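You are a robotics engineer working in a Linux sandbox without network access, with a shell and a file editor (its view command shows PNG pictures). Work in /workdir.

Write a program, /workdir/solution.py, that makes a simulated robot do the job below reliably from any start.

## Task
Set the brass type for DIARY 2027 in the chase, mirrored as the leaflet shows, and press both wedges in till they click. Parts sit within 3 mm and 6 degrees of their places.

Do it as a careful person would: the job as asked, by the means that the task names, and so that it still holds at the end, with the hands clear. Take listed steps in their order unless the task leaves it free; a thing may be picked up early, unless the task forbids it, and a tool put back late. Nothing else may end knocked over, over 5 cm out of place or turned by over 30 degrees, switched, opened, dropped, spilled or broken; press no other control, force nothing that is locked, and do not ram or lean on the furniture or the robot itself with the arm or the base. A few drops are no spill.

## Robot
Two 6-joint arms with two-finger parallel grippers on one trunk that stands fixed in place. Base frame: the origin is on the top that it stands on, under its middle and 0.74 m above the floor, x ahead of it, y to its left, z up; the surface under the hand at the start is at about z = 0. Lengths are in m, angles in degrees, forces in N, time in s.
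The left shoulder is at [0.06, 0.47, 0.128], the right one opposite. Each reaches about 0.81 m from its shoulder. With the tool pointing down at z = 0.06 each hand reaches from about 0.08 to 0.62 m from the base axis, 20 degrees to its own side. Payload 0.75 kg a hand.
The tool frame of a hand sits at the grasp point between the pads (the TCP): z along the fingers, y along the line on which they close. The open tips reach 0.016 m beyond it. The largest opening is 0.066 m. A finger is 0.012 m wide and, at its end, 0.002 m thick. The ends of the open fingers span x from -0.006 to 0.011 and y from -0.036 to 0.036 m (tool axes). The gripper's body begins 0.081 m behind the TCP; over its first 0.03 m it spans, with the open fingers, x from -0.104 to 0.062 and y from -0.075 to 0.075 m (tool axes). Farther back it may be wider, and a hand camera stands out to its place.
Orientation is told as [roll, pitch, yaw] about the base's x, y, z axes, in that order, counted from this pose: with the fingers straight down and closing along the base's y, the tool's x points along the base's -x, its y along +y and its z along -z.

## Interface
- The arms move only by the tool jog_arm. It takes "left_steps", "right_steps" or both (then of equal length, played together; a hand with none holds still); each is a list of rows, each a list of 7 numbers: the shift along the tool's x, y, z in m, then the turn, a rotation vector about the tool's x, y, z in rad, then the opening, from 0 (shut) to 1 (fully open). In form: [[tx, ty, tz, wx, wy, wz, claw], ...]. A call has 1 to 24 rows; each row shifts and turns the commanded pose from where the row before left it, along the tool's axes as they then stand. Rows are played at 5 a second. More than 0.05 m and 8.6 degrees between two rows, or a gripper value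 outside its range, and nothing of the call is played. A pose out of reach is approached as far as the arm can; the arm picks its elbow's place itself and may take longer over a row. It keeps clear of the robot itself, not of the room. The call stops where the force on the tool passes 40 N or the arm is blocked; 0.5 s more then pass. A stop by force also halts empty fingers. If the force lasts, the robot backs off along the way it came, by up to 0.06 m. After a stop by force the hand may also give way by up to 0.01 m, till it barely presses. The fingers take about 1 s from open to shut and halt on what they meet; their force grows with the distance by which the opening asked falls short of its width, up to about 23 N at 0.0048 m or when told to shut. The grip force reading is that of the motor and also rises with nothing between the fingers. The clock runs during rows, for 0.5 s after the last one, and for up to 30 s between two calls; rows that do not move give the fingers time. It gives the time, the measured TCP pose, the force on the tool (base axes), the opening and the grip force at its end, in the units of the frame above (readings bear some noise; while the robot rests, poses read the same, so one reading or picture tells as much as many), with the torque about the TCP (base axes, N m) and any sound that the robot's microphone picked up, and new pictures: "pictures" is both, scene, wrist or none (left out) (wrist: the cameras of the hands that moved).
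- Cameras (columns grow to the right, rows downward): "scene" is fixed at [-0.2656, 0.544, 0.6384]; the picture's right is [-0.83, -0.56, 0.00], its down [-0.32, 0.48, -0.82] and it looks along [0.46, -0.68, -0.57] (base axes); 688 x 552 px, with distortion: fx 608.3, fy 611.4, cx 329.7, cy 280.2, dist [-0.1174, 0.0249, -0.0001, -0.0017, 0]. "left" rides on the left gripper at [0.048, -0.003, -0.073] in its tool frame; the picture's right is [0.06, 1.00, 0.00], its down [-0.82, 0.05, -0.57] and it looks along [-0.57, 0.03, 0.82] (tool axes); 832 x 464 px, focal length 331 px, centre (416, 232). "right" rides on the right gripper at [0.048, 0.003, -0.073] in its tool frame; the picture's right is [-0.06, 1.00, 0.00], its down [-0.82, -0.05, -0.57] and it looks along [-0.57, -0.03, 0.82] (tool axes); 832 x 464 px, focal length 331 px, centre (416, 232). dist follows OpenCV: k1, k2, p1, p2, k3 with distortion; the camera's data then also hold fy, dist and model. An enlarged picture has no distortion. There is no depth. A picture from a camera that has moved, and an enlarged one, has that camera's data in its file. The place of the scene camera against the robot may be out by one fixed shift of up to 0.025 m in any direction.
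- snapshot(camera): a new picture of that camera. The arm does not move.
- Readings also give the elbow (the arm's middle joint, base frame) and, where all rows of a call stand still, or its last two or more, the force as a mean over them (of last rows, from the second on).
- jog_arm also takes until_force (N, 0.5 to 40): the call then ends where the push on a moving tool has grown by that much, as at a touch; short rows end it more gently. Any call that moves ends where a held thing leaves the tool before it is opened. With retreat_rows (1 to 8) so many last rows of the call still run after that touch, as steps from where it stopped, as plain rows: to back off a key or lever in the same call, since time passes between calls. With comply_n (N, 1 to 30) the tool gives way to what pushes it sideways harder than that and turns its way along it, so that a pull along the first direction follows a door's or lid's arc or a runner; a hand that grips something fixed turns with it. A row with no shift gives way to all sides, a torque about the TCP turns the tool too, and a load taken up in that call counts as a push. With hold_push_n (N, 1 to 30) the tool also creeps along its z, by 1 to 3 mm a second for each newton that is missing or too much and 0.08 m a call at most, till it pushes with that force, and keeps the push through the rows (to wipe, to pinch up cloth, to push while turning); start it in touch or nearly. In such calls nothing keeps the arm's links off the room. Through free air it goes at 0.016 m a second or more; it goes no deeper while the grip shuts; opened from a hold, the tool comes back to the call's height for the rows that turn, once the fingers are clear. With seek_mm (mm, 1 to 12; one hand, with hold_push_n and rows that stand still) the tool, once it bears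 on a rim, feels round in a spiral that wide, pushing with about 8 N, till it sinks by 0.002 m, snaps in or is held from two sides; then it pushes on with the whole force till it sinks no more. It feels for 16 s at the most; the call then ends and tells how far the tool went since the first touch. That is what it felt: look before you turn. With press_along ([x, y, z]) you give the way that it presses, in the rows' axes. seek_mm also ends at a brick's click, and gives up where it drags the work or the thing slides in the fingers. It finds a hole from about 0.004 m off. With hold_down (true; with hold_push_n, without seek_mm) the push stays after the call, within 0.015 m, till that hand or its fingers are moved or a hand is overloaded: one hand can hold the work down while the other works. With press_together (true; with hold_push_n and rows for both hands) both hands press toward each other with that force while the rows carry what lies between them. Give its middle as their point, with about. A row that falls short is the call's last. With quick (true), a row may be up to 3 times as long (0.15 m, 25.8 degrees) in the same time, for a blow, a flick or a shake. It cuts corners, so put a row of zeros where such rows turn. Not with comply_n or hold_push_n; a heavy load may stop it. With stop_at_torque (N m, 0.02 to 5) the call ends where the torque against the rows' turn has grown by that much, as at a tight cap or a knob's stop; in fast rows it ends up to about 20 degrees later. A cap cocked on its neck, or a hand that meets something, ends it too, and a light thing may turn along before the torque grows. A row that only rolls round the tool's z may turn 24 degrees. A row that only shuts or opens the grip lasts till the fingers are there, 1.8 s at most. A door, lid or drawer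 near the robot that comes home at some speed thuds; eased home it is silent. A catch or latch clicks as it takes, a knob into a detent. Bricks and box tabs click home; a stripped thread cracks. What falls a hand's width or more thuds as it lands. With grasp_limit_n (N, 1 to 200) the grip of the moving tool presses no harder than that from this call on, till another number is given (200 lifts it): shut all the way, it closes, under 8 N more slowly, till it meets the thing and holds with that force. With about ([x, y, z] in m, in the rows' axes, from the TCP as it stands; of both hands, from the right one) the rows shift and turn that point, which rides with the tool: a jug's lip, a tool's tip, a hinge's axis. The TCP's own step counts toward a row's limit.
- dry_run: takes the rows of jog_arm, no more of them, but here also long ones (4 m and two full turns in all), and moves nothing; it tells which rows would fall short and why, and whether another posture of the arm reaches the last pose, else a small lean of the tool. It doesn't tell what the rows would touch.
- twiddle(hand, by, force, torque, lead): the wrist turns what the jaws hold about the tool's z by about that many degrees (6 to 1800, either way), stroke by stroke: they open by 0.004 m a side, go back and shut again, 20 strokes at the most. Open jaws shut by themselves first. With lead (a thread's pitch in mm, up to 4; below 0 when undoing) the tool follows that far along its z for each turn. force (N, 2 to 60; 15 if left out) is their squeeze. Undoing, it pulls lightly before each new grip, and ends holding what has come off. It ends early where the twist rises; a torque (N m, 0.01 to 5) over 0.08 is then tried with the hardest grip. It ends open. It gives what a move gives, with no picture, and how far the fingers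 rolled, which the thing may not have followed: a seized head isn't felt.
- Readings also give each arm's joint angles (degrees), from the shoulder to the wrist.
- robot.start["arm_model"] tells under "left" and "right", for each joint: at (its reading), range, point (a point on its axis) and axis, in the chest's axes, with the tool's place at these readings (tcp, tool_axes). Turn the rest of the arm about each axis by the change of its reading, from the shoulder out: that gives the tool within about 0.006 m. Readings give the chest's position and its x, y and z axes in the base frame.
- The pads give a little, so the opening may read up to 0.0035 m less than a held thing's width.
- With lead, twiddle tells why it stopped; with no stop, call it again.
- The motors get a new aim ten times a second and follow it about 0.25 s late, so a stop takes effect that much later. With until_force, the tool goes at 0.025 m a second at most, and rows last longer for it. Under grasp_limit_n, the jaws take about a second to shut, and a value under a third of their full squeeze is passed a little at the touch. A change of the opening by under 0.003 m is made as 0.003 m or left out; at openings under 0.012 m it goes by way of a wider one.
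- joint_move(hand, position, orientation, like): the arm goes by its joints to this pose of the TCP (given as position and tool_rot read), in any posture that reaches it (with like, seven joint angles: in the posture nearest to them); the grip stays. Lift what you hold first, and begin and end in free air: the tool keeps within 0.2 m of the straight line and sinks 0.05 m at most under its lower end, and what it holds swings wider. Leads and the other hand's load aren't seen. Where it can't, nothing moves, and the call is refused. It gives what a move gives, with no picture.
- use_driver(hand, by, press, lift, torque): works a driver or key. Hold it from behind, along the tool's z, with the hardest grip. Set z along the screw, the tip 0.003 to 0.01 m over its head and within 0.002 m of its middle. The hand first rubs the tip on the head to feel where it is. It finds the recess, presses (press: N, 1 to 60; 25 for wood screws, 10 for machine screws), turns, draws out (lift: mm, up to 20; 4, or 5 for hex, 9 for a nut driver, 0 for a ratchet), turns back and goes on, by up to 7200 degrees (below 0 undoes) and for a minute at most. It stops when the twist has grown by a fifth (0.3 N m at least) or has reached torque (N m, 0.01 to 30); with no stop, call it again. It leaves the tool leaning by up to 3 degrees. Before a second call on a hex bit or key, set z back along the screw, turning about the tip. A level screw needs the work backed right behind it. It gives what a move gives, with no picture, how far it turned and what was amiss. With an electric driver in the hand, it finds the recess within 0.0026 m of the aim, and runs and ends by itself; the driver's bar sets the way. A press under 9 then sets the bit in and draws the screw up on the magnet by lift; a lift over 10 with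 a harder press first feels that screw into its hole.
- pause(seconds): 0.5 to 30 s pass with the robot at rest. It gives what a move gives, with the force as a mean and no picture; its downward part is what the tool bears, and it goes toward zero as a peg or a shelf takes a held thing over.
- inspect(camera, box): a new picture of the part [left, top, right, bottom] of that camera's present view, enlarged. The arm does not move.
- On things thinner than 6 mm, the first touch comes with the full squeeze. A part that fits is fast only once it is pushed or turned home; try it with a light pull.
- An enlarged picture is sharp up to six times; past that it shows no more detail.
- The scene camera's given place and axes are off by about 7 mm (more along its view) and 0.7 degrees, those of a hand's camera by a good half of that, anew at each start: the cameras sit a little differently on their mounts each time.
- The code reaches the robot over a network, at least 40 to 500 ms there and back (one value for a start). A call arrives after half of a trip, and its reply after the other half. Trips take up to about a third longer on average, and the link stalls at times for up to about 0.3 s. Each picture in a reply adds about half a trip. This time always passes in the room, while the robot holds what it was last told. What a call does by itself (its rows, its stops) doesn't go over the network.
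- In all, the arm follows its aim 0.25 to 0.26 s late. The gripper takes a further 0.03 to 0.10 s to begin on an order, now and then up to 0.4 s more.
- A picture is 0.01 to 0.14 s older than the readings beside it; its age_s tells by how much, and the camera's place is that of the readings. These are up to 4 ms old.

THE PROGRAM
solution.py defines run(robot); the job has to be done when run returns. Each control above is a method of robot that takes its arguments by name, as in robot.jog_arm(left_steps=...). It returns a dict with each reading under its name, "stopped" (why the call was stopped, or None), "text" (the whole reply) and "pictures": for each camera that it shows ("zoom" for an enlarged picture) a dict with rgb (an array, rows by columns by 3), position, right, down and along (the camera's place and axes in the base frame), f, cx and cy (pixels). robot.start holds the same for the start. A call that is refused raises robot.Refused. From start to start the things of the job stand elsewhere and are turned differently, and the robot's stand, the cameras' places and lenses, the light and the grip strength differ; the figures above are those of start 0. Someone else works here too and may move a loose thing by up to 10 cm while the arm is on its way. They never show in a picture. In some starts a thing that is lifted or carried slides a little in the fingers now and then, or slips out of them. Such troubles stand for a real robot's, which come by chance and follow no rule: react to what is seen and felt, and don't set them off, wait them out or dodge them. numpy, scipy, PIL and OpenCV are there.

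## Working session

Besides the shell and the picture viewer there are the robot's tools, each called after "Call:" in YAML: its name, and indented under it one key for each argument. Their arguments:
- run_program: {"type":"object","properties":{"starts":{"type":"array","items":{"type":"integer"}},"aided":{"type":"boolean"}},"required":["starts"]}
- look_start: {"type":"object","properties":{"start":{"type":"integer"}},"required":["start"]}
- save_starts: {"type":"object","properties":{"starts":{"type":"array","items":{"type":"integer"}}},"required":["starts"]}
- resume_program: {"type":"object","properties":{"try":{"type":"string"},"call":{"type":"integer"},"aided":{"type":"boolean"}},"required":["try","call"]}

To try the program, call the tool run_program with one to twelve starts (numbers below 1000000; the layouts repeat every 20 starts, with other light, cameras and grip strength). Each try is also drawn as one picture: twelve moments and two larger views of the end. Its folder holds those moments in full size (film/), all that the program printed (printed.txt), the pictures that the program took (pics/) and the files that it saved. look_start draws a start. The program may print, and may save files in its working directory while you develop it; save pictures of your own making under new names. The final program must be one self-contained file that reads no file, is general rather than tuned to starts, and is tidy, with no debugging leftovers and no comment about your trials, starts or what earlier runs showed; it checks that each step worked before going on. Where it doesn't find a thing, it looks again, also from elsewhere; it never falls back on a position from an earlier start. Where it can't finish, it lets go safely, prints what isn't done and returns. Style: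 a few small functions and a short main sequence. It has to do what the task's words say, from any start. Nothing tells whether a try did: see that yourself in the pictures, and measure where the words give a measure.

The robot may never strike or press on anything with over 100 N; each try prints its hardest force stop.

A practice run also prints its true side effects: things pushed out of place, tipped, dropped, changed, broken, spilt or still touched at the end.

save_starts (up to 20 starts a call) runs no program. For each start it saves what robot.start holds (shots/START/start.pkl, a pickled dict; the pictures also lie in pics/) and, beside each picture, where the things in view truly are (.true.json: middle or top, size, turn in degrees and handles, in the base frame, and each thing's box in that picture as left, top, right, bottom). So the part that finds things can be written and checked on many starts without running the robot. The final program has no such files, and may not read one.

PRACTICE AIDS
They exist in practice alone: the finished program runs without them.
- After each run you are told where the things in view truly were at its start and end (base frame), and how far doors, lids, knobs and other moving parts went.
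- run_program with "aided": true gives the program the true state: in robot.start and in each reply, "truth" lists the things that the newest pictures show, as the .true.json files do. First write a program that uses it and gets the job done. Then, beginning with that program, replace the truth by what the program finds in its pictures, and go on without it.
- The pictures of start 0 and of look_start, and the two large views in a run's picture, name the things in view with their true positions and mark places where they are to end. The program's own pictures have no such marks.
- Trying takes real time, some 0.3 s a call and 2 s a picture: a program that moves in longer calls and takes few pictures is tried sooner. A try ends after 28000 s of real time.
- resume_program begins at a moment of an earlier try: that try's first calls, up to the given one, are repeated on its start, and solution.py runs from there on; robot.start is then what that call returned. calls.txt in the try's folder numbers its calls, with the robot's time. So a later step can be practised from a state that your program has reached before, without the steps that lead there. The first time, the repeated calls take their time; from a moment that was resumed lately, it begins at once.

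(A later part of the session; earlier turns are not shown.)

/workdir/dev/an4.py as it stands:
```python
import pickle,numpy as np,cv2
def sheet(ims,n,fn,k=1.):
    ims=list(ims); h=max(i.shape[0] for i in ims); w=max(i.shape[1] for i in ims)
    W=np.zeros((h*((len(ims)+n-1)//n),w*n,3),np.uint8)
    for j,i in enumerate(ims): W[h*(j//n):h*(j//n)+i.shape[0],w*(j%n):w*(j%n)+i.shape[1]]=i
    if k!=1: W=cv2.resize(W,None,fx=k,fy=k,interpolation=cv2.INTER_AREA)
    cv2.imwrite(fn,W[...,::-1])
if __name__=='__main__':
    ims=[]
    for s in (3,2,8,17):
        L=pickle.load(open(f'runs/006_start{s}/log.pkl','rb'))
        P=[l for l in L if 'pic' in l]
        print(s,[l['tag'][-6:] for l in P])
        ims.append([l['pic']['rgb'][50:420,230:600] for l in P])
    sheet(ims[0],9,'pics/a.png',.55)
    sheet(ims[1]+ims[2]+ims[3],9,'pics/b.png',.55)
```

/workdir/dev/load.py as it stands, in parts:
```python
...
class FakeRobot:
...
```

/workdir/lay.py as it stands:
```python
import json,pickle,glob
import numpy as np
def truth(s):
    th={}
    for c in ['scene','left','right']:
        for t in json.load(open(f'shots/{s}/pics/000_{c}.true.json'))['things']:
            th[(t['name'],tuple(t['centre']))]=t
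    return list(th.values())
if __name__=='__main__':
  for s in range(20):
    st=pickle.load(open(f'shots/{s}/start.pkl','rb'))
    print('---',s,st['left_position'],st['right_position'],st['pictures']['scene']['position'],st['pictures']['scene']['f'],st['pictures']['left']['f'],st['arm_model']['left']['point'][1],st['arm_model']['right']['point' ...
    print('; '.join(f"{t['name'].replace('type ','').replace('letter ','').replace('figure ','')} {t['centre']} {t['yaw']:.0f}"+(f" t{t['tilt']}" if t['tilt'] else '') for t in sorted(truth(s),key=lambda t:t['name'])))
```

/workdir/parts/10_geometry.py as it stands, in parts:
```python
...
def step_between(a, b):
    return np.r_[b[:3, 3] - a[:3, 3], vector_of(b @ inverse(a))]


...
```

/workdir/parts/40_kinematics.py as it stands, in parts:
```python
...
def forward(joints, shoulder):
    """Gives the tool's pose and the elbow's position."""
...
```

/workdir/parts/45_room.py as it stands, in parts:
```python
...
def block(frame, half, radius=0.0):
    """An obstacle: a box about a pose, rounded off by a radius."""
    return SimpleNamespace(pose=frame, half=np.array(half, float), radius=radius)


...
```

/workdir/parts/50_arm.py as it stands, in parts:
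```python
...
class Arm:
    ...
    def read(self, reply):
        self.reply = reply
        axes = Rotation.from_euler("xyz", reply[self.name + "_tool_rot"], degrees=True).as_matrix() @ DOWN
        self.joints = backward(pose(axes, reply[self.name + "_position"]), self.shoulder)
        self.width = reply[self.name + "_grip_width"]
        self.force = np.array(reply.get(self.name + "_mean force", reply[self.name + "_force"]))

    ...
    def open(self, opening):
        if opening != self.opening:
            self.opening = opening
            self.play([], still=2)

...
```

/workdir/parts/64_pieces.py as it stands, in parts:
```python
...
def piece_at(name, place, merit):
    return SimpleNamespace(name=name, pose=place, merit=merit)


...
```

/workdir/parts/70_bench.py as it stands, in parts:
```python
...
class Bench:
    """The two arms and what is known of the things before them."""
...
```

```bash
cd /workdir; cat dev/load.py dev/logging.inc dev/build.py dev/w.py dev/t17.py; ls runs runs/011_start0; cat runs/011_start9/notes.txt | tail -80
```

```text
import glob,pickle,sys,time
import warnings; warnings.filterwarnings('ignore',message='Gimbal')
for f in sorted(glob.glob('/workdir/parts/*.py')):
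    exec(compile(open(f).read(),f,'exec'))
sys.path[:0]=['/workdir/dev','/workdir']
from an4 import sheet
np.set_printoptions(suppress=True,linewidth=200)
def camread(p):
    u,_,vt=np.linalg.svd(np.c_[p['right'],p['down'],p['along']]); return pose(u@vt,p['position'])
def overlay(v,shape,T,im=None,col=(0,255,0),k=2,boxes=()):
    if im is None: im=cv2.resize(v.rgb,None,fx=k,fy=k,interpolation=cv2.INTER_CUBIC)
    P,t,c,w=visible_edges(v,shape,T,boxes)
    a=(v.pixel(P)-.3*t+.5)*k-.5; b=(v.pixel(P)+.3*t+.5)*k-.5
    for p,q in zip(a,b): cv2.line(im,tuple(np.int32(p*16).tolist()),tuple(np.int32(q*16).tolist()),col,1,cv2.LINE_AA,4)
    return im
def loadlog(fn):
    L=pickle.load(open(fn,'rb'))
    for l in L:
        if 'pic' in l and l['pic']['rgb'].ndim<3: l['pic']['rgb']=cv2.imdecode(l['pic']['rgb'],1)
    return L
class FakeRobot:
    def __init__(s,k): s.start=pickle.load(open(f'/workdir/shots/{k%20}/start.pkl','rb'))
def views_of(L,arms):
    V=[]
    for l in L:
        if 'pic' not in l: continue
        a=arms[l['h']]; v=View(l['pic'],np.eye(4)); v.arm,v.joints,v.width,v.tag,v.l=a,l['joints'],l['width'],l['tag'],l; v.number=len(V); a.orient(v); V.append(v)
    return V
U=np.repeat([1e3,1/DEG],3)
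def show(T): return np.round(np.r_[T[:3,3]*1e3,Rotation.from_matrix(T[:3,:3]).as_euler('xyz',degrees=True)],1)
def bench_of(run):
    k=int(run.rsplit('start',1)[1]); L=loadlog(run+'/log.pkl'); b=Bench(FakeRobot(k)); arms={a.name:a for a in b.arms}
    for l in L:
        if 'pic' in l: a=arms[l['h']]; a.mount,a.offsets,a.tip=l['mount'],l['offsets'],l['tip']
    b.chase=L[-1].get('chase'); return b,views_of(L,arms),L[-1]
NAMES={'nought':'0','two':'2','seven':'7','six':'6','quad':'quad','wedge':'wedge'}
def short(t):
    w=t['name'].split()[-1]; return NAMES.get(w,w.upper() if len(w)==1 else None)
def note(*a): print(*a)
ROWS=(("D","I","A","R","Y","wedge"),("2","0","2","7","quad","wedge"))
import pickle,time,traceback,sys
LOG=[]; MOVES=[]; TAG=['']; NOTES=open('notes.txt','w')
np.set_printoptions(suppress=True,linewidth=200)
U=np.repeat([1e3,1/DEG],3)
def show(T): return np.round(np.r_[T[:3,3]*1e3,Rotation.from_matrix(T[:3,:3]).as_euler('xyz',degrees=True)],1)
import warnings; warnings.filterwarnings('ignore',message='Gimbal')
def note(*a): print(*a,file=NOTES,flush=True)
BENCH=[]
_init=Bench.__init__
def init(self,robot): _init(self,robot); BENCH.append(self)
Bench.__init__=init
def chain():
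    f=sys._getframe(2); out=[]
    while f and f.f_code.co_name!='run': out.append(f.f_code.co_name); f=f.f_back
    return out
_look=Arm.look
def look(self,*a,**k):
    v=_look(self,*a,**k); v.number=len(LOG); b=BENCH[0]; c=chain()
    LOG.append(dict(tag='survey' if 'survey_views' in c else 'tour' if 'tour_chase' in c else c[0],chain=c,h=self.name,pic=dict(rgb=cv2.imencode('.jpg',v.rgb,[1,95,cv2.IMWRITE_JPEG_SAMPLING_FACTOR,cv2.IMWRITE_JPEG_SAMPLING_FACTOR_444])[1],f=v.f,cx=v.centre[0]+.5,cy=v.centre[1]+.5),joints=v.joints,width=v.width,mount=self.mount,offsets=self.offsets.copy(),tip=self.tip,time=self.reply['time_s'],
        chase=b.chase,held=self.held and self.held.name,in_hand=getattr(self,'in_hand',None),placed=[(p.name,p.pose) for p in b.placed],loose=[(p.name,p.pose) for p in b.loose]))
    return v
Arm.look=look
_play=Arm.play
def play(self,*a,**k):
    try: return _play(self,*a,**k)
    finally:
        r=self.reply
        MOVES.append(dict(h=self.name,chain=chain(),command=self.command.copy(),joints=self.joints.copy(),grip=self.grip(),force=self.force,torque=r[self.name+'_ft_torque'],width=self.width,gf=r[self.name+'_grasp_force'],time=r['time_s'],stopped=r['stopped'],lag=self.lag.copy(),pic=len(LOG),extra={k:v for k,v in r.items() if not k.startswith(('left','right','chest','pictures','text','time','stopped'))}))
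        odd=[l for l in r['text'].splitlines() if not l.startswith(('left','right','chest','time'))]
        if odd and odd!=getattr(self,'odd',None): note('   TEXT',round(r['time_s']),odd)
        self.odd=odd
Arm.play=play
def dump(**k):
    with open('log.pkl','wb') as f: pickle.dump(LOG+[dict(tag='end',moves=MOVES,**k)],f)
import glob,sys
src=''.join(open(f).read() for f in sorted(glob.glob('/workdir/parts/*.py')))
for extra in sys.argv[1:]: src+='\n\n'+open(extra).read()
open('/workdir/solution.py','w').write(src)
compile(src,'solution.py','exec'); print(len(src.splitlines()),'lines')
# usage: w.py run cols scale n n n ...  (overlays held piece and chase as known before the look)
exec(open('/workdir/dev/load.py').read())
ims=[]
for spec in sys.argv[3:]:
    run,ns=spec.split(':'); L=loadlog(f'runs/{run}/log.pkl'); b=Bench(FakeRobot(0)); arms={a.name:a for a in b.arms}
    for n in map(int,ns.split(',')):
        l=L[n]; a=arms[l['h']]; a.mount,a.offsets,a.tip=l['mount'],l['offsets'],l['tip']; v=views_of([l],arms)[0]
        nx=L[n+1] if 'pic' in L[n+1] else l
        im=v.rgb.copy(); ch=nx['chase']; boxes=[(inverse(v.camera)@ch@T,-SHAPES[m].half,SHAPES[m].half) for m,T in l['placed']]
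        if l['held']:
            T=inverse(a.mount)@(nx['in_hand'] if nx['held'] else l['in_hand']); overlay(v,SHAPES[l['held']],T,im,(0,255,255),1); boxes.append((T,-SHAPES[l['held']].half,SHAPES[l['held']].half))
        overlay(v,SHAPES['chase'],inverse(v.camera)@ch,im,(0,255,0),1,boxes)
        cv2.putText(im,f"{run[-2:]} {n} {l['tag']}",(5,20),0,.6,(255,255,255),2); ims.append(im)
sheet(ims,int(sys.argv[1]),'pics/a.png',float(sys.argv[2]))
exec(open('/workdir/dev/load.py').read())
from lay import truth
import json
FOOT={0:(.4786,.014,5.7),1:(.4875,-.1,.9),2:(.512,.102,0),6:(.5695,-.008,-3.4),8:(.513,-.014,-4.6),10:(.4534,-.066,-4),12:(.5415,.116,-3.7),17:(.5146,-.034,4.3),18:(.542,-.032,-3.4)}
def true_bench(k):
    b=Bench(FakeRobot(k)); b.unseen=[]; T=truth(k); b.leaflet=[]
    for t in T:
        c=np.array(t['centre']); R=turn(Z,t['yaw']*DEG); n=short(t)
        if 'chase' in t['name']: b.chase=shift(*c[:2])@R
        elif 'galley' in t['name']: b.trays.append(shift(*c[:2])@R)
        elif 'leaflet' in t['name']: b.leaflet=leaflet_blocks(shift(*c[:2])@turn(Z,(t['yaw']+90)*DEG)@shift(-.095))
        else: b.loose.append(piece_at(n,shift(*c)@R@(turn(Y,-90*DEG) if t['tilt']>60 else np.eye(4)),1))
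    if k in FOOT: b.leaflet=leaflet_blocks(shift(*FOOT[k][:2])@turn(Z,FOOT[k][2]*DEG))
    if not b.leaflet:
        xs=[p.pose[0,3] for p in b.loose if abs(p.pose[1,3])<.15]; b.leaflet=leaflet_blocks(shift(max(max(xs)+.045,.46)),.15)
    return b
if __name__=='__main__':
  for k in map(int,sys.argv[1:]):
    b=true_bench(k); out=[]; t0=time.time()
    order=[(r,i) for r in (0,1) for i in range(5)]+[(0,5),(1,5)]
    for r,i in order:
        name=ROWS[r][i]; x=.0545-sum(2*SHAPES[n].half[0] for n in ROWS[r][:i])-SHAPES[name].half[0]
        seat=shift(x,.023*(1-2*r),.008+SHAPES[name].half[2])
        P=[p for p in b.loose if p.name==name]
        if not P: out.append(name+'?'); continue
        p=P[0]; s=name+':'
        for hop in range(4):
            try: m=plan(b,p,seat)
            except Trouble as e: s+='FAIL'; break
            ln=lambda T:round(np.degrees(np.arccos(np.clip(-(T@m.grip)[2,2],-1,1))))
            s+=f"{m.arm.name[0]}{ln(p.pose)}"
            if m.stop is None:
                s+=f"/{ln(b.chase@m.seat)}" if ln(b.chase@m.seat)!=ln(p.pose) else ''; break
            s+=f">({m.stop[0,3]:.2f},{m.stop[1,3]:.2f})"; p.pose=m.stop
        b.loose=[q for q in b.loose if q is not p]; p.pose=seat; b.placed.append(p); out.append(s)
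    print(k,' '.join(out),round(time.time()-t0),'s',flush=True)
runs:
005_start3
006_start17
006_start2
006_start3
006_start8
007_start10
008_start10
008_start17
008_start2
008_start8
009_start0
009_start1
009_start10
009_start12
009_start17
009_start18
009_start2
009_start6
009_start8
010_start17
010_start18
010_start2
010_start6
010_start8
011_start0
011_start18
011_start9

runs/011_start0:
calls.txt
film
film.png
log.pkl
notes.txt
pics
printed.txt
solution.py
   chase 153 0.42 29 [ 0.03 -0.13  0.08  0.02  0.02 -0.05]
   error [-0.57  1.02 15.15  0.46 -0.01 -0.01] [-0.8 -2.3 -0.1]
   held 154 0.64 34 [ 0.  -0.  -0.1 -0.1  0.  -0. ] 0.0239
   chase 154 0.46 29 [-0.02 -0.06  0.2   0.03 -0.01  0.13]
   error [ 0.31 -0.37 14.03  0.44 -0.01  0.29] [-1.6 -0.8  1. ]
   held 155 0.65 34 [-0.1  0.1  0.2 -0.3 -0.  -0.2] 0.0239
   chase 155 0.47 29 [ 0.06 -0.12 -0.17 -0.03  0.01 -0.09]
   error [-0.47  0.15 13.14  0.25 -0.08  0.05] [-1.5  0.2 -2.2]
   down [ 0.56 -0.64 -3.91] [1.4 0.3 1.3]
   down [ 0.25 -0.14 -6.75] [0.3 1.2 1.4]
   held 156 0.6 34 [ 0.1 -0.1 -0.6  0.  -0.7 -0. ] 0.0239
   chase 156 0.41 31 [-0.28 -0.17  0.45  0.07  0.02  0.1 ]
   error [-0.07  0.26  6.4   0.2  -0.98  0.01] [0.3 1.2 1.4]
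   chase 157 0.44 64 [-0.24  0.72 -0.99 -0.17 -0.03  0.08]
   placed wedge 0.74 [ 1.2 -0.   3.3  0.  -1.4  1. ]
   chase 158 0.39 68 [-0.22 -0.5   0.33  0.02 -0.11  0.24]
   before press 0.62 [ -46.9   23.    24.    -0.3    1.4 -178.9]
   press 1 [ 0.2 -0.1  0.4 -0.1 -0.1  0. ] [ 1.2 -0.9  1.4] 
   press 2 [ 1.1 -1.6  0.4 -0.5 -0.3  0.1] [ 1.8 -2.1  2. ] 
   press 3 [ 1.8 -2.6  0.3 -0.8 -0.5  0.1] [ 1.9 -2.4  2. ] 
   press 4 [ 2.3 -2.7 -0.5 -1.  -0.6  0.1] [ 2.3 -2.4  7.3] 
   press 5 [ 2.7 -2.9 -0.6 -1.2 -0.8  0.1] [ 1.7 -1.3 10.1] 
   press 6 [ 3.9 -3.1 -0.8 -1.4 -0.9  0.1] [ 1.6 -0.6 11.2] 
   press 7 [ 4.2 -3.6 -0.8 -1.7 -1.   0.2] [ 1.2 -0.1 12.8] 
   press 8 [ 4.5 -4.  -0.7 -1.9 -1.2  0.2] [ 0.3  0.9 15.4] 
   press 9 [ 4.5 -4.  -0.7 -2.2 -1.3  0.2] [-0.1  1.  16.7] 
   press 10 [ 4.9 -5.  -0.9 -2.4 -1.4  0.2] [ 0.5  2.1 17.9] 
   press 11 [ 5.3 -5.5 -0.8 -2.8 -1.5  0.2] [ 0.2  2.7 20.1] 
   press 12 [ 5.8 -6.7 -1.1 -3.2 -1.7  0.3] [-0.5  4.  20.6] 
   press 13 [ 5.9 -6.6 -1.1 -3.4 -1.9  0.3] [-0.8  3.3 24.2] 
   press 14 [ 6.3 -7.3 -1.2 -3.7 -2.   0.3] [-0.8  4.6 26.9] 
   press 15 [ 7.1 -8.2 -1.  -3.9 -2.1  0.3] [-1.1  5.4 25.8] 
   chase 159 0.38 67 [-0.25  0.07  0.04 -0.   -0.02 -0.04]
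   after press 0.62 [ -46.7   23.    24.3   -1.3    1.6 -179. ]
   examine wedge 161 [19.8 11.1  9.8  7.6  6.6] [0.46 0.35 0.41 0.33 0.31] [ 441.6  132.9    7.7 -129.6   89.6   53.8]
wedge left [ 441.6  132.9    7.7 -129.6   89.6   53.8] seat [ 0.71  0.05 -0.7 ] 1290
   hover 162 0.62 [ 1.  -0.6  1.2 -0.3 -0.4 -0.1]
   gripped 0.0239 [ 0.7  0.4  0.6 -0.3  0.1  0.1]
   held 163 0.64 35 [-1.5  0.1 -0.6 -0.   0.3 -0.1] 0.0239
   held 164 0.63 35 [-0.3 -0.1  0.6  0.1 -0.6 -0.1] 0.0239
   chase 164 0.42 91 [ 0.1   0.51 -0.15  0.31 -0.15 -0.32]
   error [ 0.15  0.27 48.26 -0.01  0.34  0.46] [ 0.2 -0.4  1.8]
   held 165 0.65 35 [ 0.  -0.  -0.1 -0.1  0.  -0. ] 0.0239
   chase 165 0.41 55 [-0.01 -0.29 -0.05 -0.17  0.11  0.  ]
   error [ 0.04 -0.47 27.72 -0.11  0.31  0.19] [1.1 0.6 1.5]
   held 166 0.61 35 [ 0.1  0.1 -0.1  0.   0.1 -0.1] 0.0239
   chase 166 0.45 46 [ 0.24  0.09  0.23 -0.04 -0.06 -0.05]
   error [ 0.53  0.61 13.98  0.12 -0.15  0.16] [-0.6  1.1  0.4]
   held 167 0.61 35 [-0.  -0.   0.1 -0.  -0.  -0. ] 0.0239
   chase 167 0.42 45 [-0.3   0.08 -0.32 -0.04  0.06 -0.09]
   error [-0.09 -0.49 14.18  0.26  0.09 -0.38] [-0.4  0.2 -2.3]
   held 168 0.63 35 [ 0.   0.  -0.  -0.1 -0.  -0.1] 0.0239
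   chase 168 0.43 45 [ 0.12  0.39 -0.31  0.02  0.03  0.15]
   error [ 0.2  -0.13 14.49 -0.09  0.13 -0.22] [-1.5  1.9  1.4]
   down [ 1.26  1.12 -3.21] [-0.4 -0.2  0.3]
   down [ 1.52  0.42 -7.92] [ 1.1 -0.6  1.2]
   held 169 0.5 35 [ 0.1 -0.  -0.6  0.4 -0.8  0.2] 0.0239
   chase 169 0.41 30 [ 0.26 -0.59  0.49 -0.01  0.02  0.11]
   error [ 0.79  0.14  6.59  0.31  0.46 -0.14] [ 1.1 -0.6  1.2]
   chase 170 0.44 80 [ 0.04  0.17 -0.04 -0.02 -0.17 -0.11]
   placed wedge 0.63 [ 0.5  0.1  3.   0.4  1.6 -0.2]
   chase 171 0.39 56 [-0.2  -0.62  0.39 -0.02 -0.07  0.05]
   before press 0.63 [-47.6 -22.7  22.4  -0.3  -0.1  -0.1]
   press 1 [ 0.6 -1.6  0.3 -0.4 -0.1  0. ] [0.3 0.3 1.2] 
   press 2 [ 1.  -3.3  0.2 -0.9 -0.3  0. ] [ 0.9 -1.4  2. ] 
   press 3 [ 1.3 -3.3 -0.8 -1.  -0.4  0. ] [ 1.6 -1.6  5.4] 
   press 4 [ 2.  -3.9 -0.6 -1.2 -0.6 -0.1] [1.1 0.3 8.3] 
   press 5 [ 2.3 -4.2 -0.8 -1.5 -0.7 -0.1] [0.7 0.8 9.4] 
   press 6 [ 2.9 -4.7 -0.9 -1.8 -0.9 -0.1] [ 0.8  0.9 11.1] 
   press 7 [ 3.2 -5.7 -1.1 -2.1 -1.  -0.1] [ 0.7  1.9 13.5] 
   press 8 [ 3.5 -6.1 -1.1 -2.4 -1.2 -0.1] [ 0.5  2.4 15.1] 
   press 9 [ 4.1 -6.9 -1.2 -2.7 -1.3 -0.1] [ 0.2  2.8 15.5] 
   press 10 [ 4.5 -7.7 -1.2 -3.  -1.4 -0. ] [ 0.1  3.7 19. ] 
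   press 11 [ 4.6 -7.9 -1.1 -3.2 -1.5 -0. ] [-0.3  3.4 20.2] 
   press 12 [ 5.2 -9.  -1.2 -3.7 -1.7 -0. ] [-0.1  4.3 22.7] 
   press 13 [ 5.3 -9.9 -1.3 -4.  -1.8 -0. ] [-0.6  4.9 22.2] 
   press 14 [  5.8 -10.9  -1.6  -4.3  -1.9  -0. ] [-0.9  5.1 27.2] 
   press 15 [  6.3 -11.7  -1.6  -4.6  -2.1   0. ] [-0.3  5.3 29.5] 
   chase 172 0.33 57 [-0.51  0.01  0.1  -0.03  0.02 -0.04]
   after press 0.61 [-47.6 -23.   22.4  -0.5  -0.4   0.9]
```

```bash
cd /workdir; cat dev/p_back.py | head -40; grep -n "press\|TEXT\|heard" runs/011_start18/notes.txt | tail -30; tail -5 runs/011_start9/calls.txt | cut -c1-250; wc -l runs/011_start9/calls.txt; cat runs/011_start9/printed.txt | tail
```

```text
import pickle
def run(robot):
    LOG=[]
    arms=[Arm(robot,n) for n in ('left','right')]
    def rec(tag,v): LOG.append(dict(tag=tag,h=v.arm.name,pic=dict(rgb=cv2.imencode('.png',v.rgb)[1],f=v.f,cx=v.centre[0]+.5,cy=v.centre[1]+.5),joints=v.joints,width=v.width,mount=v.arm.mount,cmd=v.arm.command,lag=v.arm.lag.copy(),r={k:x for k,x in v.arm.reply.items() if k not in('pictures','truth')})); return v
    blocks=fixtures()+[block(shift(0,0,0),[1,1,.035]),block(shift(.44,0,0)@turn(Y,27*DEG)@shift(.05,0,.15),[.05,.45,.15])]
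    def go(a,q):
        for w in route(a,q,blocks): a.sweep(w,1.4)
    def park(a): go(a,a.solve(pose(DOWN,[.3,.52*a.side,.25])))
    for a in arms: a.sync()
    for a in arms: a.sweep(a.solve(pose(DOWN,a.grip()[:3,3]*[1,1,0]+[0,0,.27]))); park(a)
    t=[t for t in robot.start['truth'] if t['name']=='type chase'][0]
    C=shift(*t['centre'][:2])@turn(Z,t['yaw']*DEG); P=apply(C,[0,.015,.02])
    rng=np.random.default_rng(1)
    for a in arms:
        S=[];V=[]
        def pick(d0,d1):
            while True:
                R=rotation_of(Z*rng.uniform(-np.pi,np.pi))@rotation_of(X*rng.uniform(-25,25)*DEG)@rotation_of(Y*rng.uniform(-15,35)*DEG)@DOWN
                q=a.solve(a.aimed(P,rng.uniform(d0,d1),R))
                if leeway(q)>6*DEG and clearance(a,q[None],blocks)[0]>.02: return q
        for i in range(20):
            go(a,pick(.3,.33) if len(S)<2 else pick(.17,.26)); v=rec('calib',a.look(1.6)); V.append(v)
            if i in(0,2): locate_fingers(a,V); [a.orient(x) for x in V]
            f=spot_chase(v)
            if f: S.append((v,f))
            if f and len(S)<8: solve_offsets([a],S,C)
        q=pick(.17,.19); go(a,q)
        for j in range(6):
            for s in (1,-1):
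                a.sweep(q+np.eye(6)[j]*s*3*DEG); a.sweep(q,.3); rec(f'back{j}',a.look(1.6))
        print(a.name,len(S),np.round(a.offsets/DEG,1))
        park(a)
    pickle.dump(LOG,open('log.pkl','wb'))
358:   before press 0.63 [-47.7  22.5  22.8   0.7   0.4  -0.6]
359:   press 1 [ 0.5  1.2  0.   0.3 -0.2 -0. ] [1.  2.7 3.5] 
360:   press 2 [ 0.7  1.6 -0.   0.4 -0.2 -0. ] [0.7 0.8 8.5] 
361:   press 3 [ 1.3  1.7 -0.3  0.5 -0.3 -0. ] [ 0.7 -1.1 11.6] 
362:   TEXT 1204 ['heard: snap']
363:   press 4 [ 1.6  2.6 -0.8  0.7 -0.4 -0. ] [-0.4 -3.5 14.8] 
364:   press 5 [ 2.2  3.7 -1.5  1.  -0.6 -0. ] [-0.3 -0.8 20.4] 
365:   press 6 [ 2.3  3.8 -1.5  1.3 -0.6 -0. ] [-0.9 -3.1 23.1] 
366:   press 7 [ 2.4  3.9 -1.5  1.3 -0.6 -0. ] [-2.1 -6.4 26.5] 
367:   press 8 [ 2.6  4.  -1.5  1.3 -0.7 -0.1] [-3.8 -9.4 31.5] 
369:   after press 0.71 [-47.5  22.9  22.    0.8  -1.1   0.1]
842 1414.6 s jog_arm
843 1416.5 s jog_arm
844 1416.8 s inspect
845 1421.7 s jog_arm
846 1426.1 s jog_arm
846 runs/011_start9/calls.txt
```

```bash
cd /workdir; cat > dev/t19.py <<'E'
exec(open('/workdir/dev/load.py').read())
def jac(arm,q):
    T=forward(q,arm.shoulder)[0]
    return np.array([step_between(T,forward(q+1e-5*e,arm.shoulder)[0])/1e-5 for e in np.eye(6)]).T
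for run in ('011_start9','011_start18'):
    L=pickle.load(open(f'runs/{run}/log.pkl','rb')); M=L[-1]['moves']; b=Bench(FakeRobot(int(run[9:]))); arms={a.name:a for a in b.arms}
    P=[(i,m) for i,m in enumerate(M) if m['chain'][0]=='press']
    for i,m in P:
        a=arms[m['h']]; J=jac(a,m['joints']); tau=J.T@np.r_[m['force'],m['torque']]
        print(i,m['h'][0],np.round(np.degrees(m['joints']),1),np.round(np.degrees(m['joints']-m['command']),2),np.round(tau,2),np.round(m['force'],1),m['torque'],m['extra'])
E
python dev/t19.py
```

```text
532 l [ -63.6   34.3   73.3   -0.3   72.2 -135.9] [-0.3   1.73  0.92  0.1  -0.06  0.02] [ 0.07  0.18 -0.43  0.01 -0.37 -0.  ] [ 1.1 -2.  -0.5] [0.07, 0.05, 0.0] {}
533 l [ -63.5   34.4   73.3   -0.3   71.8 -136. ] [-0.3   1.58  0.57  0.11  0.   -0.08] [ 0.05 -0.23 -1.   -0.01 -0.64 -0.02] [ 1.7 -3.2  0.1] [0.07, 0.05, 0.02] {}
534 l [ -63.6   34.3   73.3   -0.2   71.4 -136. ] [-0.31  1.39  0.34  0.19  0.08 -0.12] [ 0.03 -0.29 -1.11 -0.01 -0.72  0.02] [ 1.8 -3.5  0.1] [0.04, 0.06, -0.02] {}
535 l [ -63.5   34.2   73.7   -0.2   70.9 -136. ] [-0.26  1.12  0.41  0.19  0.   -0.08] [ 0.21 -2.96 -2.66  0.05 -0.73 -0.02] [ 2.2 -3.5  5.4] [0.1, 0.06, 0.02] {}
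536 l [ -63.5   34.2   73.8   -0.1   70.6 -136. ] [-0.26  0.86  0.27  0.27  0.18 -0.11] [ 0.2  -4.26 -3.1   0.05 -0.5  -0.01] [ 1.6 -2.4  8.2] [0.1, 0.07, 0.01] {}
537 l [ -63.4   34.1   74.    -0.1   70.2 -135.9] [-0.16  0.61  0.16  0.28  0.26 -0.01] [ 0.29 -4.76 -3.22  0.08 -0.36 -0.01] [ 1.5 -1.8  9.3] [0.12, 0.08, 0.01] {}
538 l [ -63.4   34.    74.2   -0.1   69.8 -136. ] [-0.15  0.32  0.07  0.29  0.35 -0.11] [ 0.23 -5.54 -3.5   0.12 -0.23  0.02] [ 1.2 -1.2 11. ] [0.16, 0.05, -0.02] {}
539 l [ -63.4   33.9   74.3   -0.1   69.5 -136. ] [-0.15  0.02 -0.01  0.29  0.45 -0.13] [ 0.07 -6.72 -3.86  0.02  0.02 -0.02] [ 0.2 -0.2 13.5] [0.18, 0.07, 0.02] {}
540 l [ -63.4   33.7   74.7   -0.1   69.  -136. ] [-0.15 -0.39  0.12  0.3   0.45 -0.13] [-0.15 -7.36 -4.15  0.01  0.05  0.04] [-0.2 -0.  14.8] [0.17, 0.03, -0.04] {}
541 l [ -63.4   33.7   74.8   -0.1   68.7 -136. ] [-0.16 -0.58 -0.1   0.3   0.58 -0.15] [ 0.43 -7.93 -4.31  0.18  0.19 -0.01] [ 0.4  1.  16. ] [0.2, 0.06, 0.01] {}
542 l [ -63.4   33.6   75.    -0.2   68.2 -136. ] [-0.12 -0.93 -0.08  0.23  0.55 -0.1 ] [ 0.44 -9.01 -4.78  0.18  0.25 -0.04] [ 0.1  1.6 18.2] [0.18, 0.02, 0.04] {}
543 l [ -63.4   33.5   75.1   -0.2   67.7 -136. ] [-0.13 -1.17 -0.18  0.24  0.47 -0.13] [ 0.39 -9.21 -4.56  0.13  0.5  -0.02] [-0.6  2.8 18.8] [0.16, 0.07, 0.02] {}
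544 l [ -63.4   33.3   75.5   -0.2   67.3 -136. ] [-0.13 -1.59 -0.03  0.25  0.46 -0.14] [  0.15 -11.06  -5.77   0.09   0.34  -0.03] [-0.8  2.2 22.3] [0.2, 0.01, 0.04] {}
545 l [ -63.4   33.3   75.6   -0.2   66.9 -136. ] [-0.12 -1.85 -0.14  0.26  0.55 -0.15] [  0.38 -12.3   -6.15   0.16   0.59   0.  ] [-0.9  3.5 25. ] [0.23, 0.08, 0.0] {}
546 l [ -63.3   33.3   75.6   -0.1   66.7 -136. ] [-0.08 -2.07 -0.4   0.26  0.74 -0.12] [  0.46 -11.71  -5.62   0.18   0.73  -0.03] [-1.2  4.3 23.9] [0.22, 0.06, 0.03] {}
547 l [ -63.4   33.5   72.3   -0.2   74.1 -136. ] [-0.17  1.59  1.3   0.17 -0.23 -0.06] [0.01 0.36 0.38 0.03 0.08 0.03] [-0.3  0.8 -0.8] [-0.08, -0.05, -0.03] {}
604 l [ -68.3   31.1   79.1   -0.3   69.3 -125.6] [-0.07  1.88  0.57 -0.06  0.02  0.22] [ 0.1   0.12 -0.41  0.01 -0.3  -0.  ] [ 0.9 -1.8 -0.4] [0.09, 0.06, 0.0] {}
605 l [ -68.3   31.1   79.1   -0.3   68.7 -125.7] [-0.11  1.68  0.34 -0.07 -0.05  0.18] [ 0.01 -0.41 -1.19  0.02 -0.68  0.04] [ 1.5 -3.5  0.4] [0.06, 0.04, -0.04] {}
606 l [ -68.3   31.    79.4   -0.2   68.3 -125.7] [-0.12  1.45  0.33  0.06  0.03  0.13] [ 0.32 -2.12 -2.29  0.1  -0.78 -0.01] [ 2.2 -3.7  3.8] [0.08, 0.04, 0.01] {}
607 l [ -68.3   31.    79.5   -0.1   68.  -125.7] [-0.11  1.2   0.14  0.16  0.17  0.19] [ 0.43 -3.31 -2.45  0.14 -0.32  0.02] [ 1.7 -1.8  6.7] [0.16, 0.1, -0.02] {}
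608 l [ -68.3   30.9   79.7   -0.2   67.6 -125.6] [-0.07  0.89  0.11  0.11  0.22  0.24] [ 0.38 -3.84 -2.63  0.13 -0.26 -0.  ] [ 1.3 -1.3  7.8] [0.12, 0.05, 0.0] {}
609 l [ -68.3   30.8   79.9   -0.1   67.2 -125.6] [-0.07  0.6   0.03  0.21  0.3   0.2 ] [ 0.4  -4.62 -3.06  0.15 -0.23  0.01] [ 1.4 -1.2  9.5] [0.16, 0.07, -0.01] {}
610 l [ -68.3   30.7   80.    -0.1   66.8 -125.7] [-0.08  0.35 -0.1   0.23  0.32  0.17] [ 0.55 -5.76 -3.46  0.24 -0.05  0.03] [ 1.3 -0.2 11.9] [0.18, 0.06, -0.03] {}
611 l [ -68.3   30.6   80.3   -0.    66.3 -125.7] [-0.08 -0.03 -0.05  0.24  0.28  0.16] [ 0.54 -6.56 -3.82  0.18 -0.01 -0.  ] [ 1.1  0.3 13.5] [0.13, 0.07, 0.0] {}
612 l [ -68.2   30.6   80.3   -0.1   66.  -125.6] [-0.03 -0.24 -0.27  0.19  0.43  0.22] [ 0.54 -6.71 -3.78  0.2   0.08 -0.02] [ 0.8  0.7 13.9] [0.15, 0.04, 0.02] {}
613 l [ -68.2   30.5   80.5   -0.1   65.5 -125.6] [-0.02 -0.54 -0.35  0.2   0.45  0.21] [ 0.61 -8.37 -4.54  0.27  0.19  0.  ] [ 0.7  1.6 17.4] [0.16, 0.01, 0.0] {}
614 l [ -68.2   30.4   80.7   -0.    65.2 -125.7] [-0.03 -0.88 -0.37  0.24  0.59  0.18] [ 0.41 -8.95 -4.92  0.14  0.16 -0.02] [ 0.3  1.3 18.6] [0.17, 0.06, 0.02] {}
615 l [ -68.2   30.3   80.9   -0.1   64.6 -125.7] [-0.02 -1.21 -0.37  0.23  0.42  0.18] [  0.69 -10.19  -5.49   0.21   0.22  -0.04] [ 0.5  2.2 21.1] [0.15, 0.07, 0.04] {}
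616 l [ -68.2   30.2   81.1   -0.    64.2 -125.7] [-0.05 -1.52 -0.42  0.25  0.41  0.13] [ 0.55 -9.88 -5.12  0.19  0.36 -0.04] [-0.   2.8 20.6] [0.17, 0.04, 0.04] {}
617 l [ -68.2   30.2   81.1   -0.1   63.8 -125.7] [-0.02 -1.72 -0.6   0.2   0.52  0.16] [  0.41 -12.3   -6.43   0.19   0.41   0.02] [-0.3  3.  25.6] [0.26, 0.06, -0.02] {}
618 l [ -68.2   30.2   81.2   -0.1   63.4 -125.7] [-0.   -2.03 -0.66  0.21  0.53  0.16] [  0.74 -13.5   -7.19   0.26   0.29  -0.01] [ 0.3  3.2 27.9] [0.21, 0.07, 0.01] {}
619 l [ -68.3   30.3   78.3   -0.1   71.  -125.7] [-0.12  1.82  1.11  0.2  -0.28  0.19] [-0.13  0.84  1.03 -0.02  0.36  0.04] [-1.   2.  -1.6] [-0.08, -0.04, -0.04] {}
609 r [ 69.4  27.6  84.9  -3.5  67.5 126.9] [-0.11 -0.03  0.66 -0.11 -0.08 -0.09] [-0.15 -1.34 -0.21 -0.08  0.5   0.  ] [-0.5 -2.   3.4] [-0.09, 0.02, -0.01] {}
610 r [ 69.5  27.6  84.9  -3.6  67.4 127. ] [-0.09 -0.22  0.36 -0.16  0.32 -0.07] [-0.33 -3.59 -1.04 -0.12  0.86 -0.  ] [-0.8 -3.9  8.4] [-0.05, 0.09, 0.0] {}
611 r [ 69.4  27.6  85.   -3.5  67.2 126.9] [-0.15 -0.47  0.22 -0.13  0.57 -0.16] [-0.7  -4.74 -1.18 -0.32  1.37  0.01] [-0.8 -5.8 11.5] [-0.22, 0.09, -0.02] {}
612 r [ 69.4  27.7  84.9  -3.6  66.9 127. ] [-0.12 -0.63 -0.02 -0.16  0.75 -0.14] [-0.59 -6.12 -1.32 -0.31  1.79 -0.01] [-2.  -8.2 14.6] [-0.13, 0.05, 0.0] {'heard': 'snap'}
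613 r [ 69.4  27.7  85.   -3.6  66.4 127. ] [-0.13 -0.84 -0.14 -0.18  0.72 -0.15] [-0.18 -8.88 -3.58 -0.21  1.37 -0.04] [-1.8 -5.6 20.3] [-0.23, 0.14, 0.03] {}
614 r [ 69.4  27.6  85.3  -3.6  66.1 127. ] [-0.15 -1.22 -0.11 -0.12  0.78 -0.21] [-0.23 -9.96 -3.6  -0.29  1.81 -0.09] [-2.4 -7.8 23. ] [-0.24, 0.13, 0.08] {}
615 r [ 69.4  27.6  85.3  -3.6  66.1 127. ] [-0.16 -1.44 -0.36 -0.11  1.25 -0.25] [ -0.34 -11.26  -3.43  -0.28   2.51  -0.07] [ -3.6 -11.1  26.4] [-0.24, 0.17, 0.06] {}
616 r [ 69.4  27.6  85.3  -3.6  66.  127. ] [-0.14 -1.71 -0.52 -0.16  1.6  -0.23] [ -0.15 -13.31  -3.69  -0.22   3.25  -0.05] [ -5.3 -14.1  31.4] [-0.33, 0.2, 0.03] {}
617 r [ 69.5  27.7  84.2  -3.4  69.2 126.9] [-0.05  0.96  1.1  -0.07 -0.43  0.01] [-0.11  0.91  1.44 -0.06  0.6  -0.04] [-1.  -3.4 -1.6] [0.08, -0.06, 0.05] {}
```

```bash
cd /workdir; cat > dev/mkstate.py <<'E'
# usage: mkstate.py run picnumber  -> dev/state.inc (restore(robot) gives the bench as it was at that look), prints the call number
import sys,pickle,base64,numpy as np
exec(open('/workdir/dev/load.py').read())
run,n=sys.argv[1],int(sys.argv[2]); L=pickle.load(open(f'runs/{run}/log.pkl','rb')); l=L[n]; end=L[-1]
arms={}
for x in L[:n+1]:
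    arms[x['h']]=dict(mount=x['mount'],offsets=x['offsets'],tip=x['tip'])
for m in end['moves']:
    if m['pic']<=n: arms[m['h']].update(lag=m['lag'],command=m['command'],opening=m.get('opening'))
S=dict(arms=arms,h=l['h'],chase=l['chase'],placed=l['placed'],loose=l['loose'],held=l['held'],in_hand=l['in_hand'],trays=end['trays'],leaflet=[(b.pose,b.half) for b in end['leaflet']])
def plain(x):
    if isinstance(x,np.ndarray): return x.tolist()
    if isinstance(x,dict): return {k:plain(v) for k,v in x.items()}
    if isinstance(x,(list,tuple)): return [plain(v) for v in x]
    return str(x) if isinstance(x,str) else x
open('dev/state.inc','w').write('STATE='+repr(plain(S))+'''
def restore(robot):
    S=STATE; A=np.array
    start=dict(robot.start); start['pictures']={h:robot.snapshot(camera=h)['pictures'][h] for h in ('left','right')}
    b=Bench(SimpleNamespace(start=start)); b.robot=robot; b.unseen=[]
    for a in b.arms:
        a.robot=robot; s=S['arms'][a.name]
        for k in ('mount','offsets','tip','lag','command'): setattr(a,k,A(s[k]))
        a.synced=True; a.opening=s['opening'] if s['opening'] is not None else a.width
        if a.name==S['h']:
            b.busy=a
            if S['held']: a.held=piece_at(S['held'],np.eye(4),1); a.in_hand=A(S['in_hand']); a.opening=0
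    b.chase=A(S['chase']); b.trays=[A(t) for t in S['trays']]; b.leaflet=[block(A(p),h) for p,h in S['leaflet']]
    b.placed=[piece_at(n,A(p),1) for n,p in S['placed']]; b.loose=[piece_at(n,A(p),1) for n,p in S['loose']]
    return b
''')
calls=[x.split() for x in open(f'runs/{run}/calls.txt')]
print(l['chain'],l['time'],[c for c in calls if c[0].isdigit() and abs(float(c[1])-l['time'])<1.5])
E
python dev/mkstate.py 011_start9 157; grep -n "held" runs/011_start*/notes.txt | awk '{print}' | python -c "
import sys,re
for l in sys.stdin:
    v=[float(x) for x in re.search(r'\[(.*)\]',l).group(1).split()]
    if max(map(abs,v[:3]))>1.8 or max(map(abs,v[3:]))>3: print(l.rstrip()[5:])
"
```

```text
['check', 'insert', 'set_piece'] 1225.4 [['721', '1225.4', 's', 'jog_arm'], ['722', '1225.8', 's', 'inspect']]
011_start18/notes.txt:352:   held 162 0.41 49 [ 1.7  0.2 -0.5 -0.   8.3 -0. ] 0.0238
011_start9/notes.txt:273:   held 134 0.62 33 [-2.1 -0.8  3.1  1.  -1.1  0.4] 0.0242
011_start9/notes.txt:276:   held 135 0.62 33 [ 1.6  0.5 -2.1 -0.1  3.1 -0. ] 0.0242
011_start9/notes.txt:285:   held 138 0.67 32 [-0.3 -0.   0.2  0.2 -3.3  0.1] 0.0242
011_start9/notes.txt:291:   held 139 0.55 32 [-1.7 -0.3 -1.1 -0.2 -6.3 -0.2] 0.0242
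011_start9/notes.txt:294:   held 140 0.41 33 [-0.8 -0.1  4.7 -0.3  4.6  0. ] 0.0242
```

```bash
cd /workdir; sed -n 266,300p runs/011_start9/notes.txt; python dev/w.py 3 0.62 011_start9:134,135,138,139,140,141
```

```text
   held 131 0.57 32 [-1.2  0.2  1.   0.  -0.2 -0.2] 0.0242
   held 132 0.53 32 [ 0.1 -0.1 -0.1 -0.2 -0.1 -0.2] 0.0242
   chase 132 0.42 54 [ 0.36  0.25  0.52 -0.26  0.33  0.11]
   error [-3.1   0.05 47.31  0.29 -0.03  0.3 ] [-1.9 -6.2 -1.2]
   held 133 0.62 32 [ 0.5 -0.2 -0.9 -0.2 -1.9  0.1] 0.0242
   chase 133 0.32 41 [ 0.07  0.19  0.12  0.02 -0.09 -0.01]
   error [-1.43  0.11 27.62 -0.14  1.88 -0.14] [-1.4 -4.2 -0.9]
   held 134 0.62 33 [-2.1 -0.8  3.1  1.  -1.1  0.4] 0.0242
   chase 134 0.34 31 [ 0.05  0.15 -0.    0.02  0.14 -0.02]
   error [-3.26  0.31 10.02  1.25  1.01 -0.2 ] [ 2.1  4.8 -1.7]
   held 135 0.62 33 [ 1.6  0.5 -2.1 -0.1  3.1 -0. ] 0.0242
   chase 135 0.34 33 [-0.27  0.39 -0.5   0.03 -0.09 -0.09]
   error [-0.04 -0.18 17.13 -0.29 -3.04  0.18] [ 1.2  6.2 -0.3]
   held 136 0.62 32 [ 0.7  0.2 -1.1 -0.2  1.1 -0. ] 0.0242
   chase 136 0.34 30 [ 0.17 -0.01  0.31 -0.    0.07 -0.1 ]
   error [-0.21 -1.03 14.35 -0.16 -1.25 -0.26] [-0.6 -1.3  0.9]
   held 137 0.65 32 [ 0.2  0.  -0.2  0.1  0.4  0. ] 0.0242
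   chase 137 0.38 30 [ 0.49  0.01 -0.02  0.04  0.01 -0.14]
   error [-2.02 -0.5  14.6   0.35 -0.52  0.24] [0.9 0.6 0.6]
   held 138 0.67 32 [-0.3 -0.   0.2  0.2 -3.3  0.1] 0.0242
   chase 138 0.37 30 [-0.8  -0.29 -0.08 -0.04  0.    0.11]
   error [-2.64  0.1  13.96  0.26  3.34 -0.2 ] [-2.6 -5.1 -0.9]
   down [ 0.81  0.13 -4.5 ] [2.2 1.8 1.1]
   down [-0.04 -0.07 -8.19] [1.8 1.2 1.1]
   down [ -0.04  -0.18 -11.19] [2.4 1.5 1.7]
   held 139 0.55 32 [-1.7 -0.3 -1.1 -0.2 -6.3 -0.2] 0.0242
   chase 139 0.51 21 [ 0.04  0.06  0.01  0.02  0.08 -0.06]
   error [-4.29  0.12  3.83  0.18  9.76 -0.11] [2.4 1.5 1.7]
   held 140 0.41 33 [-0.8 -0.1  4.7 -0.3  4.6  0. ] 0.0242
   chase 140 0.45 26 [-0.   -0.13 -0.36 -0.02 -0.02 -0.  ]
   error [-0.41  0.22  0.   -0.12  5.02 -0.09] [ 3.1  7.4 -1. ]
   chase 141 0.41 72 [ 0.22 -0.08  0.29 -0.05 -0.18  0.04]
   placed quad 0.79 [ 1.8 -0.3  1.9 -0.2  4.6 -0.2]
   examine wedge 143 [25.9 12.7 10.1  9.8  8.8] [0.55 0.38 0.33 0.38 0.35] [ 438.6 -195.8    6.1 -147.1   89.9 -171.9]
wedge right [ 438.6 -195.8    6.1 -147.1   89.9 -171.9] stop [-0. -0. -1.] 1092
```

View /workdir/pics/a.png

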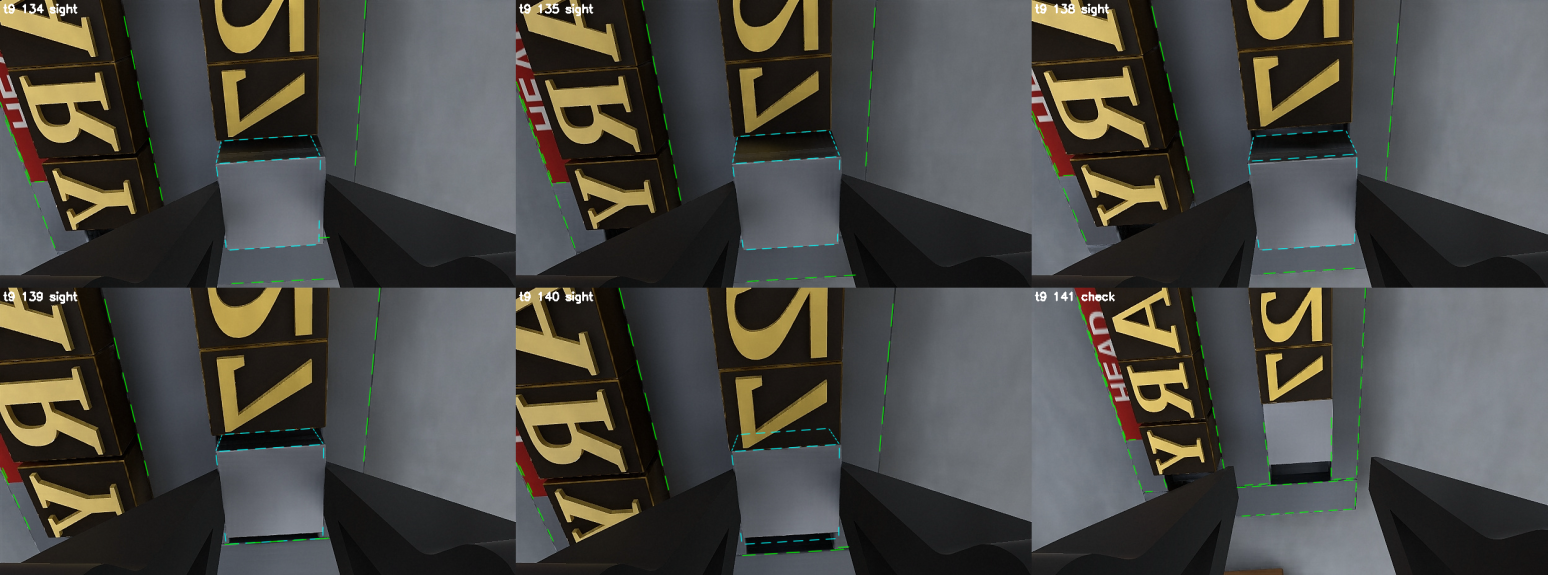

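```bash
cd /workdir; for r in 0 9 18; do echo == $r; grep -E "^[A-Za-z0-9]+ (left|right)|gripped" runs/011_start$r/notes.txt | awk '/gripped/{printf "%s; ", $2; next}{printf "%s %s ", $1, substr($2,1,1)}'; echo; grep "examine quad" runs/011_start$r/notes.txt; done; sed -n 1,20p dev/t14.py | cut -c1-220; cat dev/lay.py 2>/dev/null || cat lay.py
```

```text
== 0
D l 0.0248; I l 0.0244; A l 0.0248; R l 0.0248; Y l 0.0248; 2 r 0.0248; 0 l 0.0248; 2 r 0.0248; 7 r 0.0248; quad r 0.0244; wedge l 0.0251; wedge l 0.0241; 
   examine quad 133 [15.6 10.9 10.6 10.3  6.6] [0.51 0.45 0.45 0.5  0.47] [343.  -23.5   9.9  -0.    0.1  94. ]
== 9
D l 0.0245; I r 0.0245; A l 0.0245; R r 0.0245; Y l 0.0245; 2 r 0.0245; 0 r 0.0245; 2 r 0.0245; 7 l 0.0245; quad r 0.0242; wedge r 0.0239; wedge r 0.0239; wedge l 0.0239; 
   examine quad 129 [19.6 10.5  9.2  8.9  6.6] [0.58 0.44 0.41 0.38 0.38] [ 462.1 -366.9    9.6   -0.2    0.   114.4]
== 18
D l 0.0245; I l 0.0241; A l 0.0245; R l 0.0245; Y l 0.0245; 2 l 0.0245; 0 r 0.0245; 2 l 0.0245; 7 r 0.0245; quad r 0.0241; wedge r 0.0238; wedge l 0.0238; 
   examine quad 137 [12.7 10.9 10.   9.1  8.6] [0.52 0.52 0.5  0.47 0.46] [ 376.3 -229.1   17.8   -0.1   -0.   153.2]
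   examine quad 138 [33.  26.7 24.1 18.6 18.3] [0.71 0.66 0.61 0.49 0.49] [ 376.3 -229.3   18.9    0.    -0.3  153.1]
exec(open('/workdir/dev/load.py').read())
def note(*a): print(*a)
import ast
for k in (2,6,8,17,18):
    b,V,e=bench_of(f'runs/010_start{k}'); b.trays=e['trays']; b.leaflet=e['leaflet']
    for n,v in enumerate(V): v.number=n
    S=[v for v in V if v.tag=='survey']; take_stock(b,S); Q=spot_quads(b,S,b.loose); b.loose+=Q[:1]
    groups=[];cur=[]
    for line in open(f'runs/010_start{k}/notes.txt'):
        w=line.split()
        if w[0]=='examine': cur.append(int(w[2]))
        elif cur: groups.append(cur); cur=[]
    print('==',k)
    for g in groups:
        v=V[g[0]]; nm=v.tag[5:]; mid=v.on_plane([416,232],.012)
        p=min([p for p in b.loose+Q[1:] if p.name==nm],key=lambda p:norm(p.pose[:3,3]-mid))
        it=itertools.cycle([V[n] for n in g])
        close_up=lambda *a: next(it); approach=lambda *a: None
        t0=time.time(); ok=examine(b,None,p,'I' if nm=='brass' else nm); print(nm,ok,round(time.time()-t0,1))
import json,pickle,glob
import numpy as np
def truth(s):
    th={}
    for c in ['scene','left','right']:
        for t in json.load(open(f'shots/{s}/pics/000_{c}.true.json'))['things']:
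            th[(t['name'],tuple(t['centre']))]=t
    return list(th.values())
if __name__=='__main__':
  for s in range(20):
    st=pickle.load(open(f'shots/{s}/start.pkl','rb'))
    print('---',s,st['left_position'],st['right_position'],st['pictures']['scene']['position'],st['pictures']['scene']['f'],st['pictures']['left']['f'],st['arm_model']['left']['point'][1],st['arm_model']['right']['point'][1],st['chest position'])
    print('; '.join(f"{t['name'].replace('type ','').replace('letter ','').replace('figure ','')} {t['centre']} {t['yaw']:.0f}"+(f" t{t['tilt']}" if t['tilt'] else '') for t in sorted(truth(s),key=lambda t:t['name'])))
```

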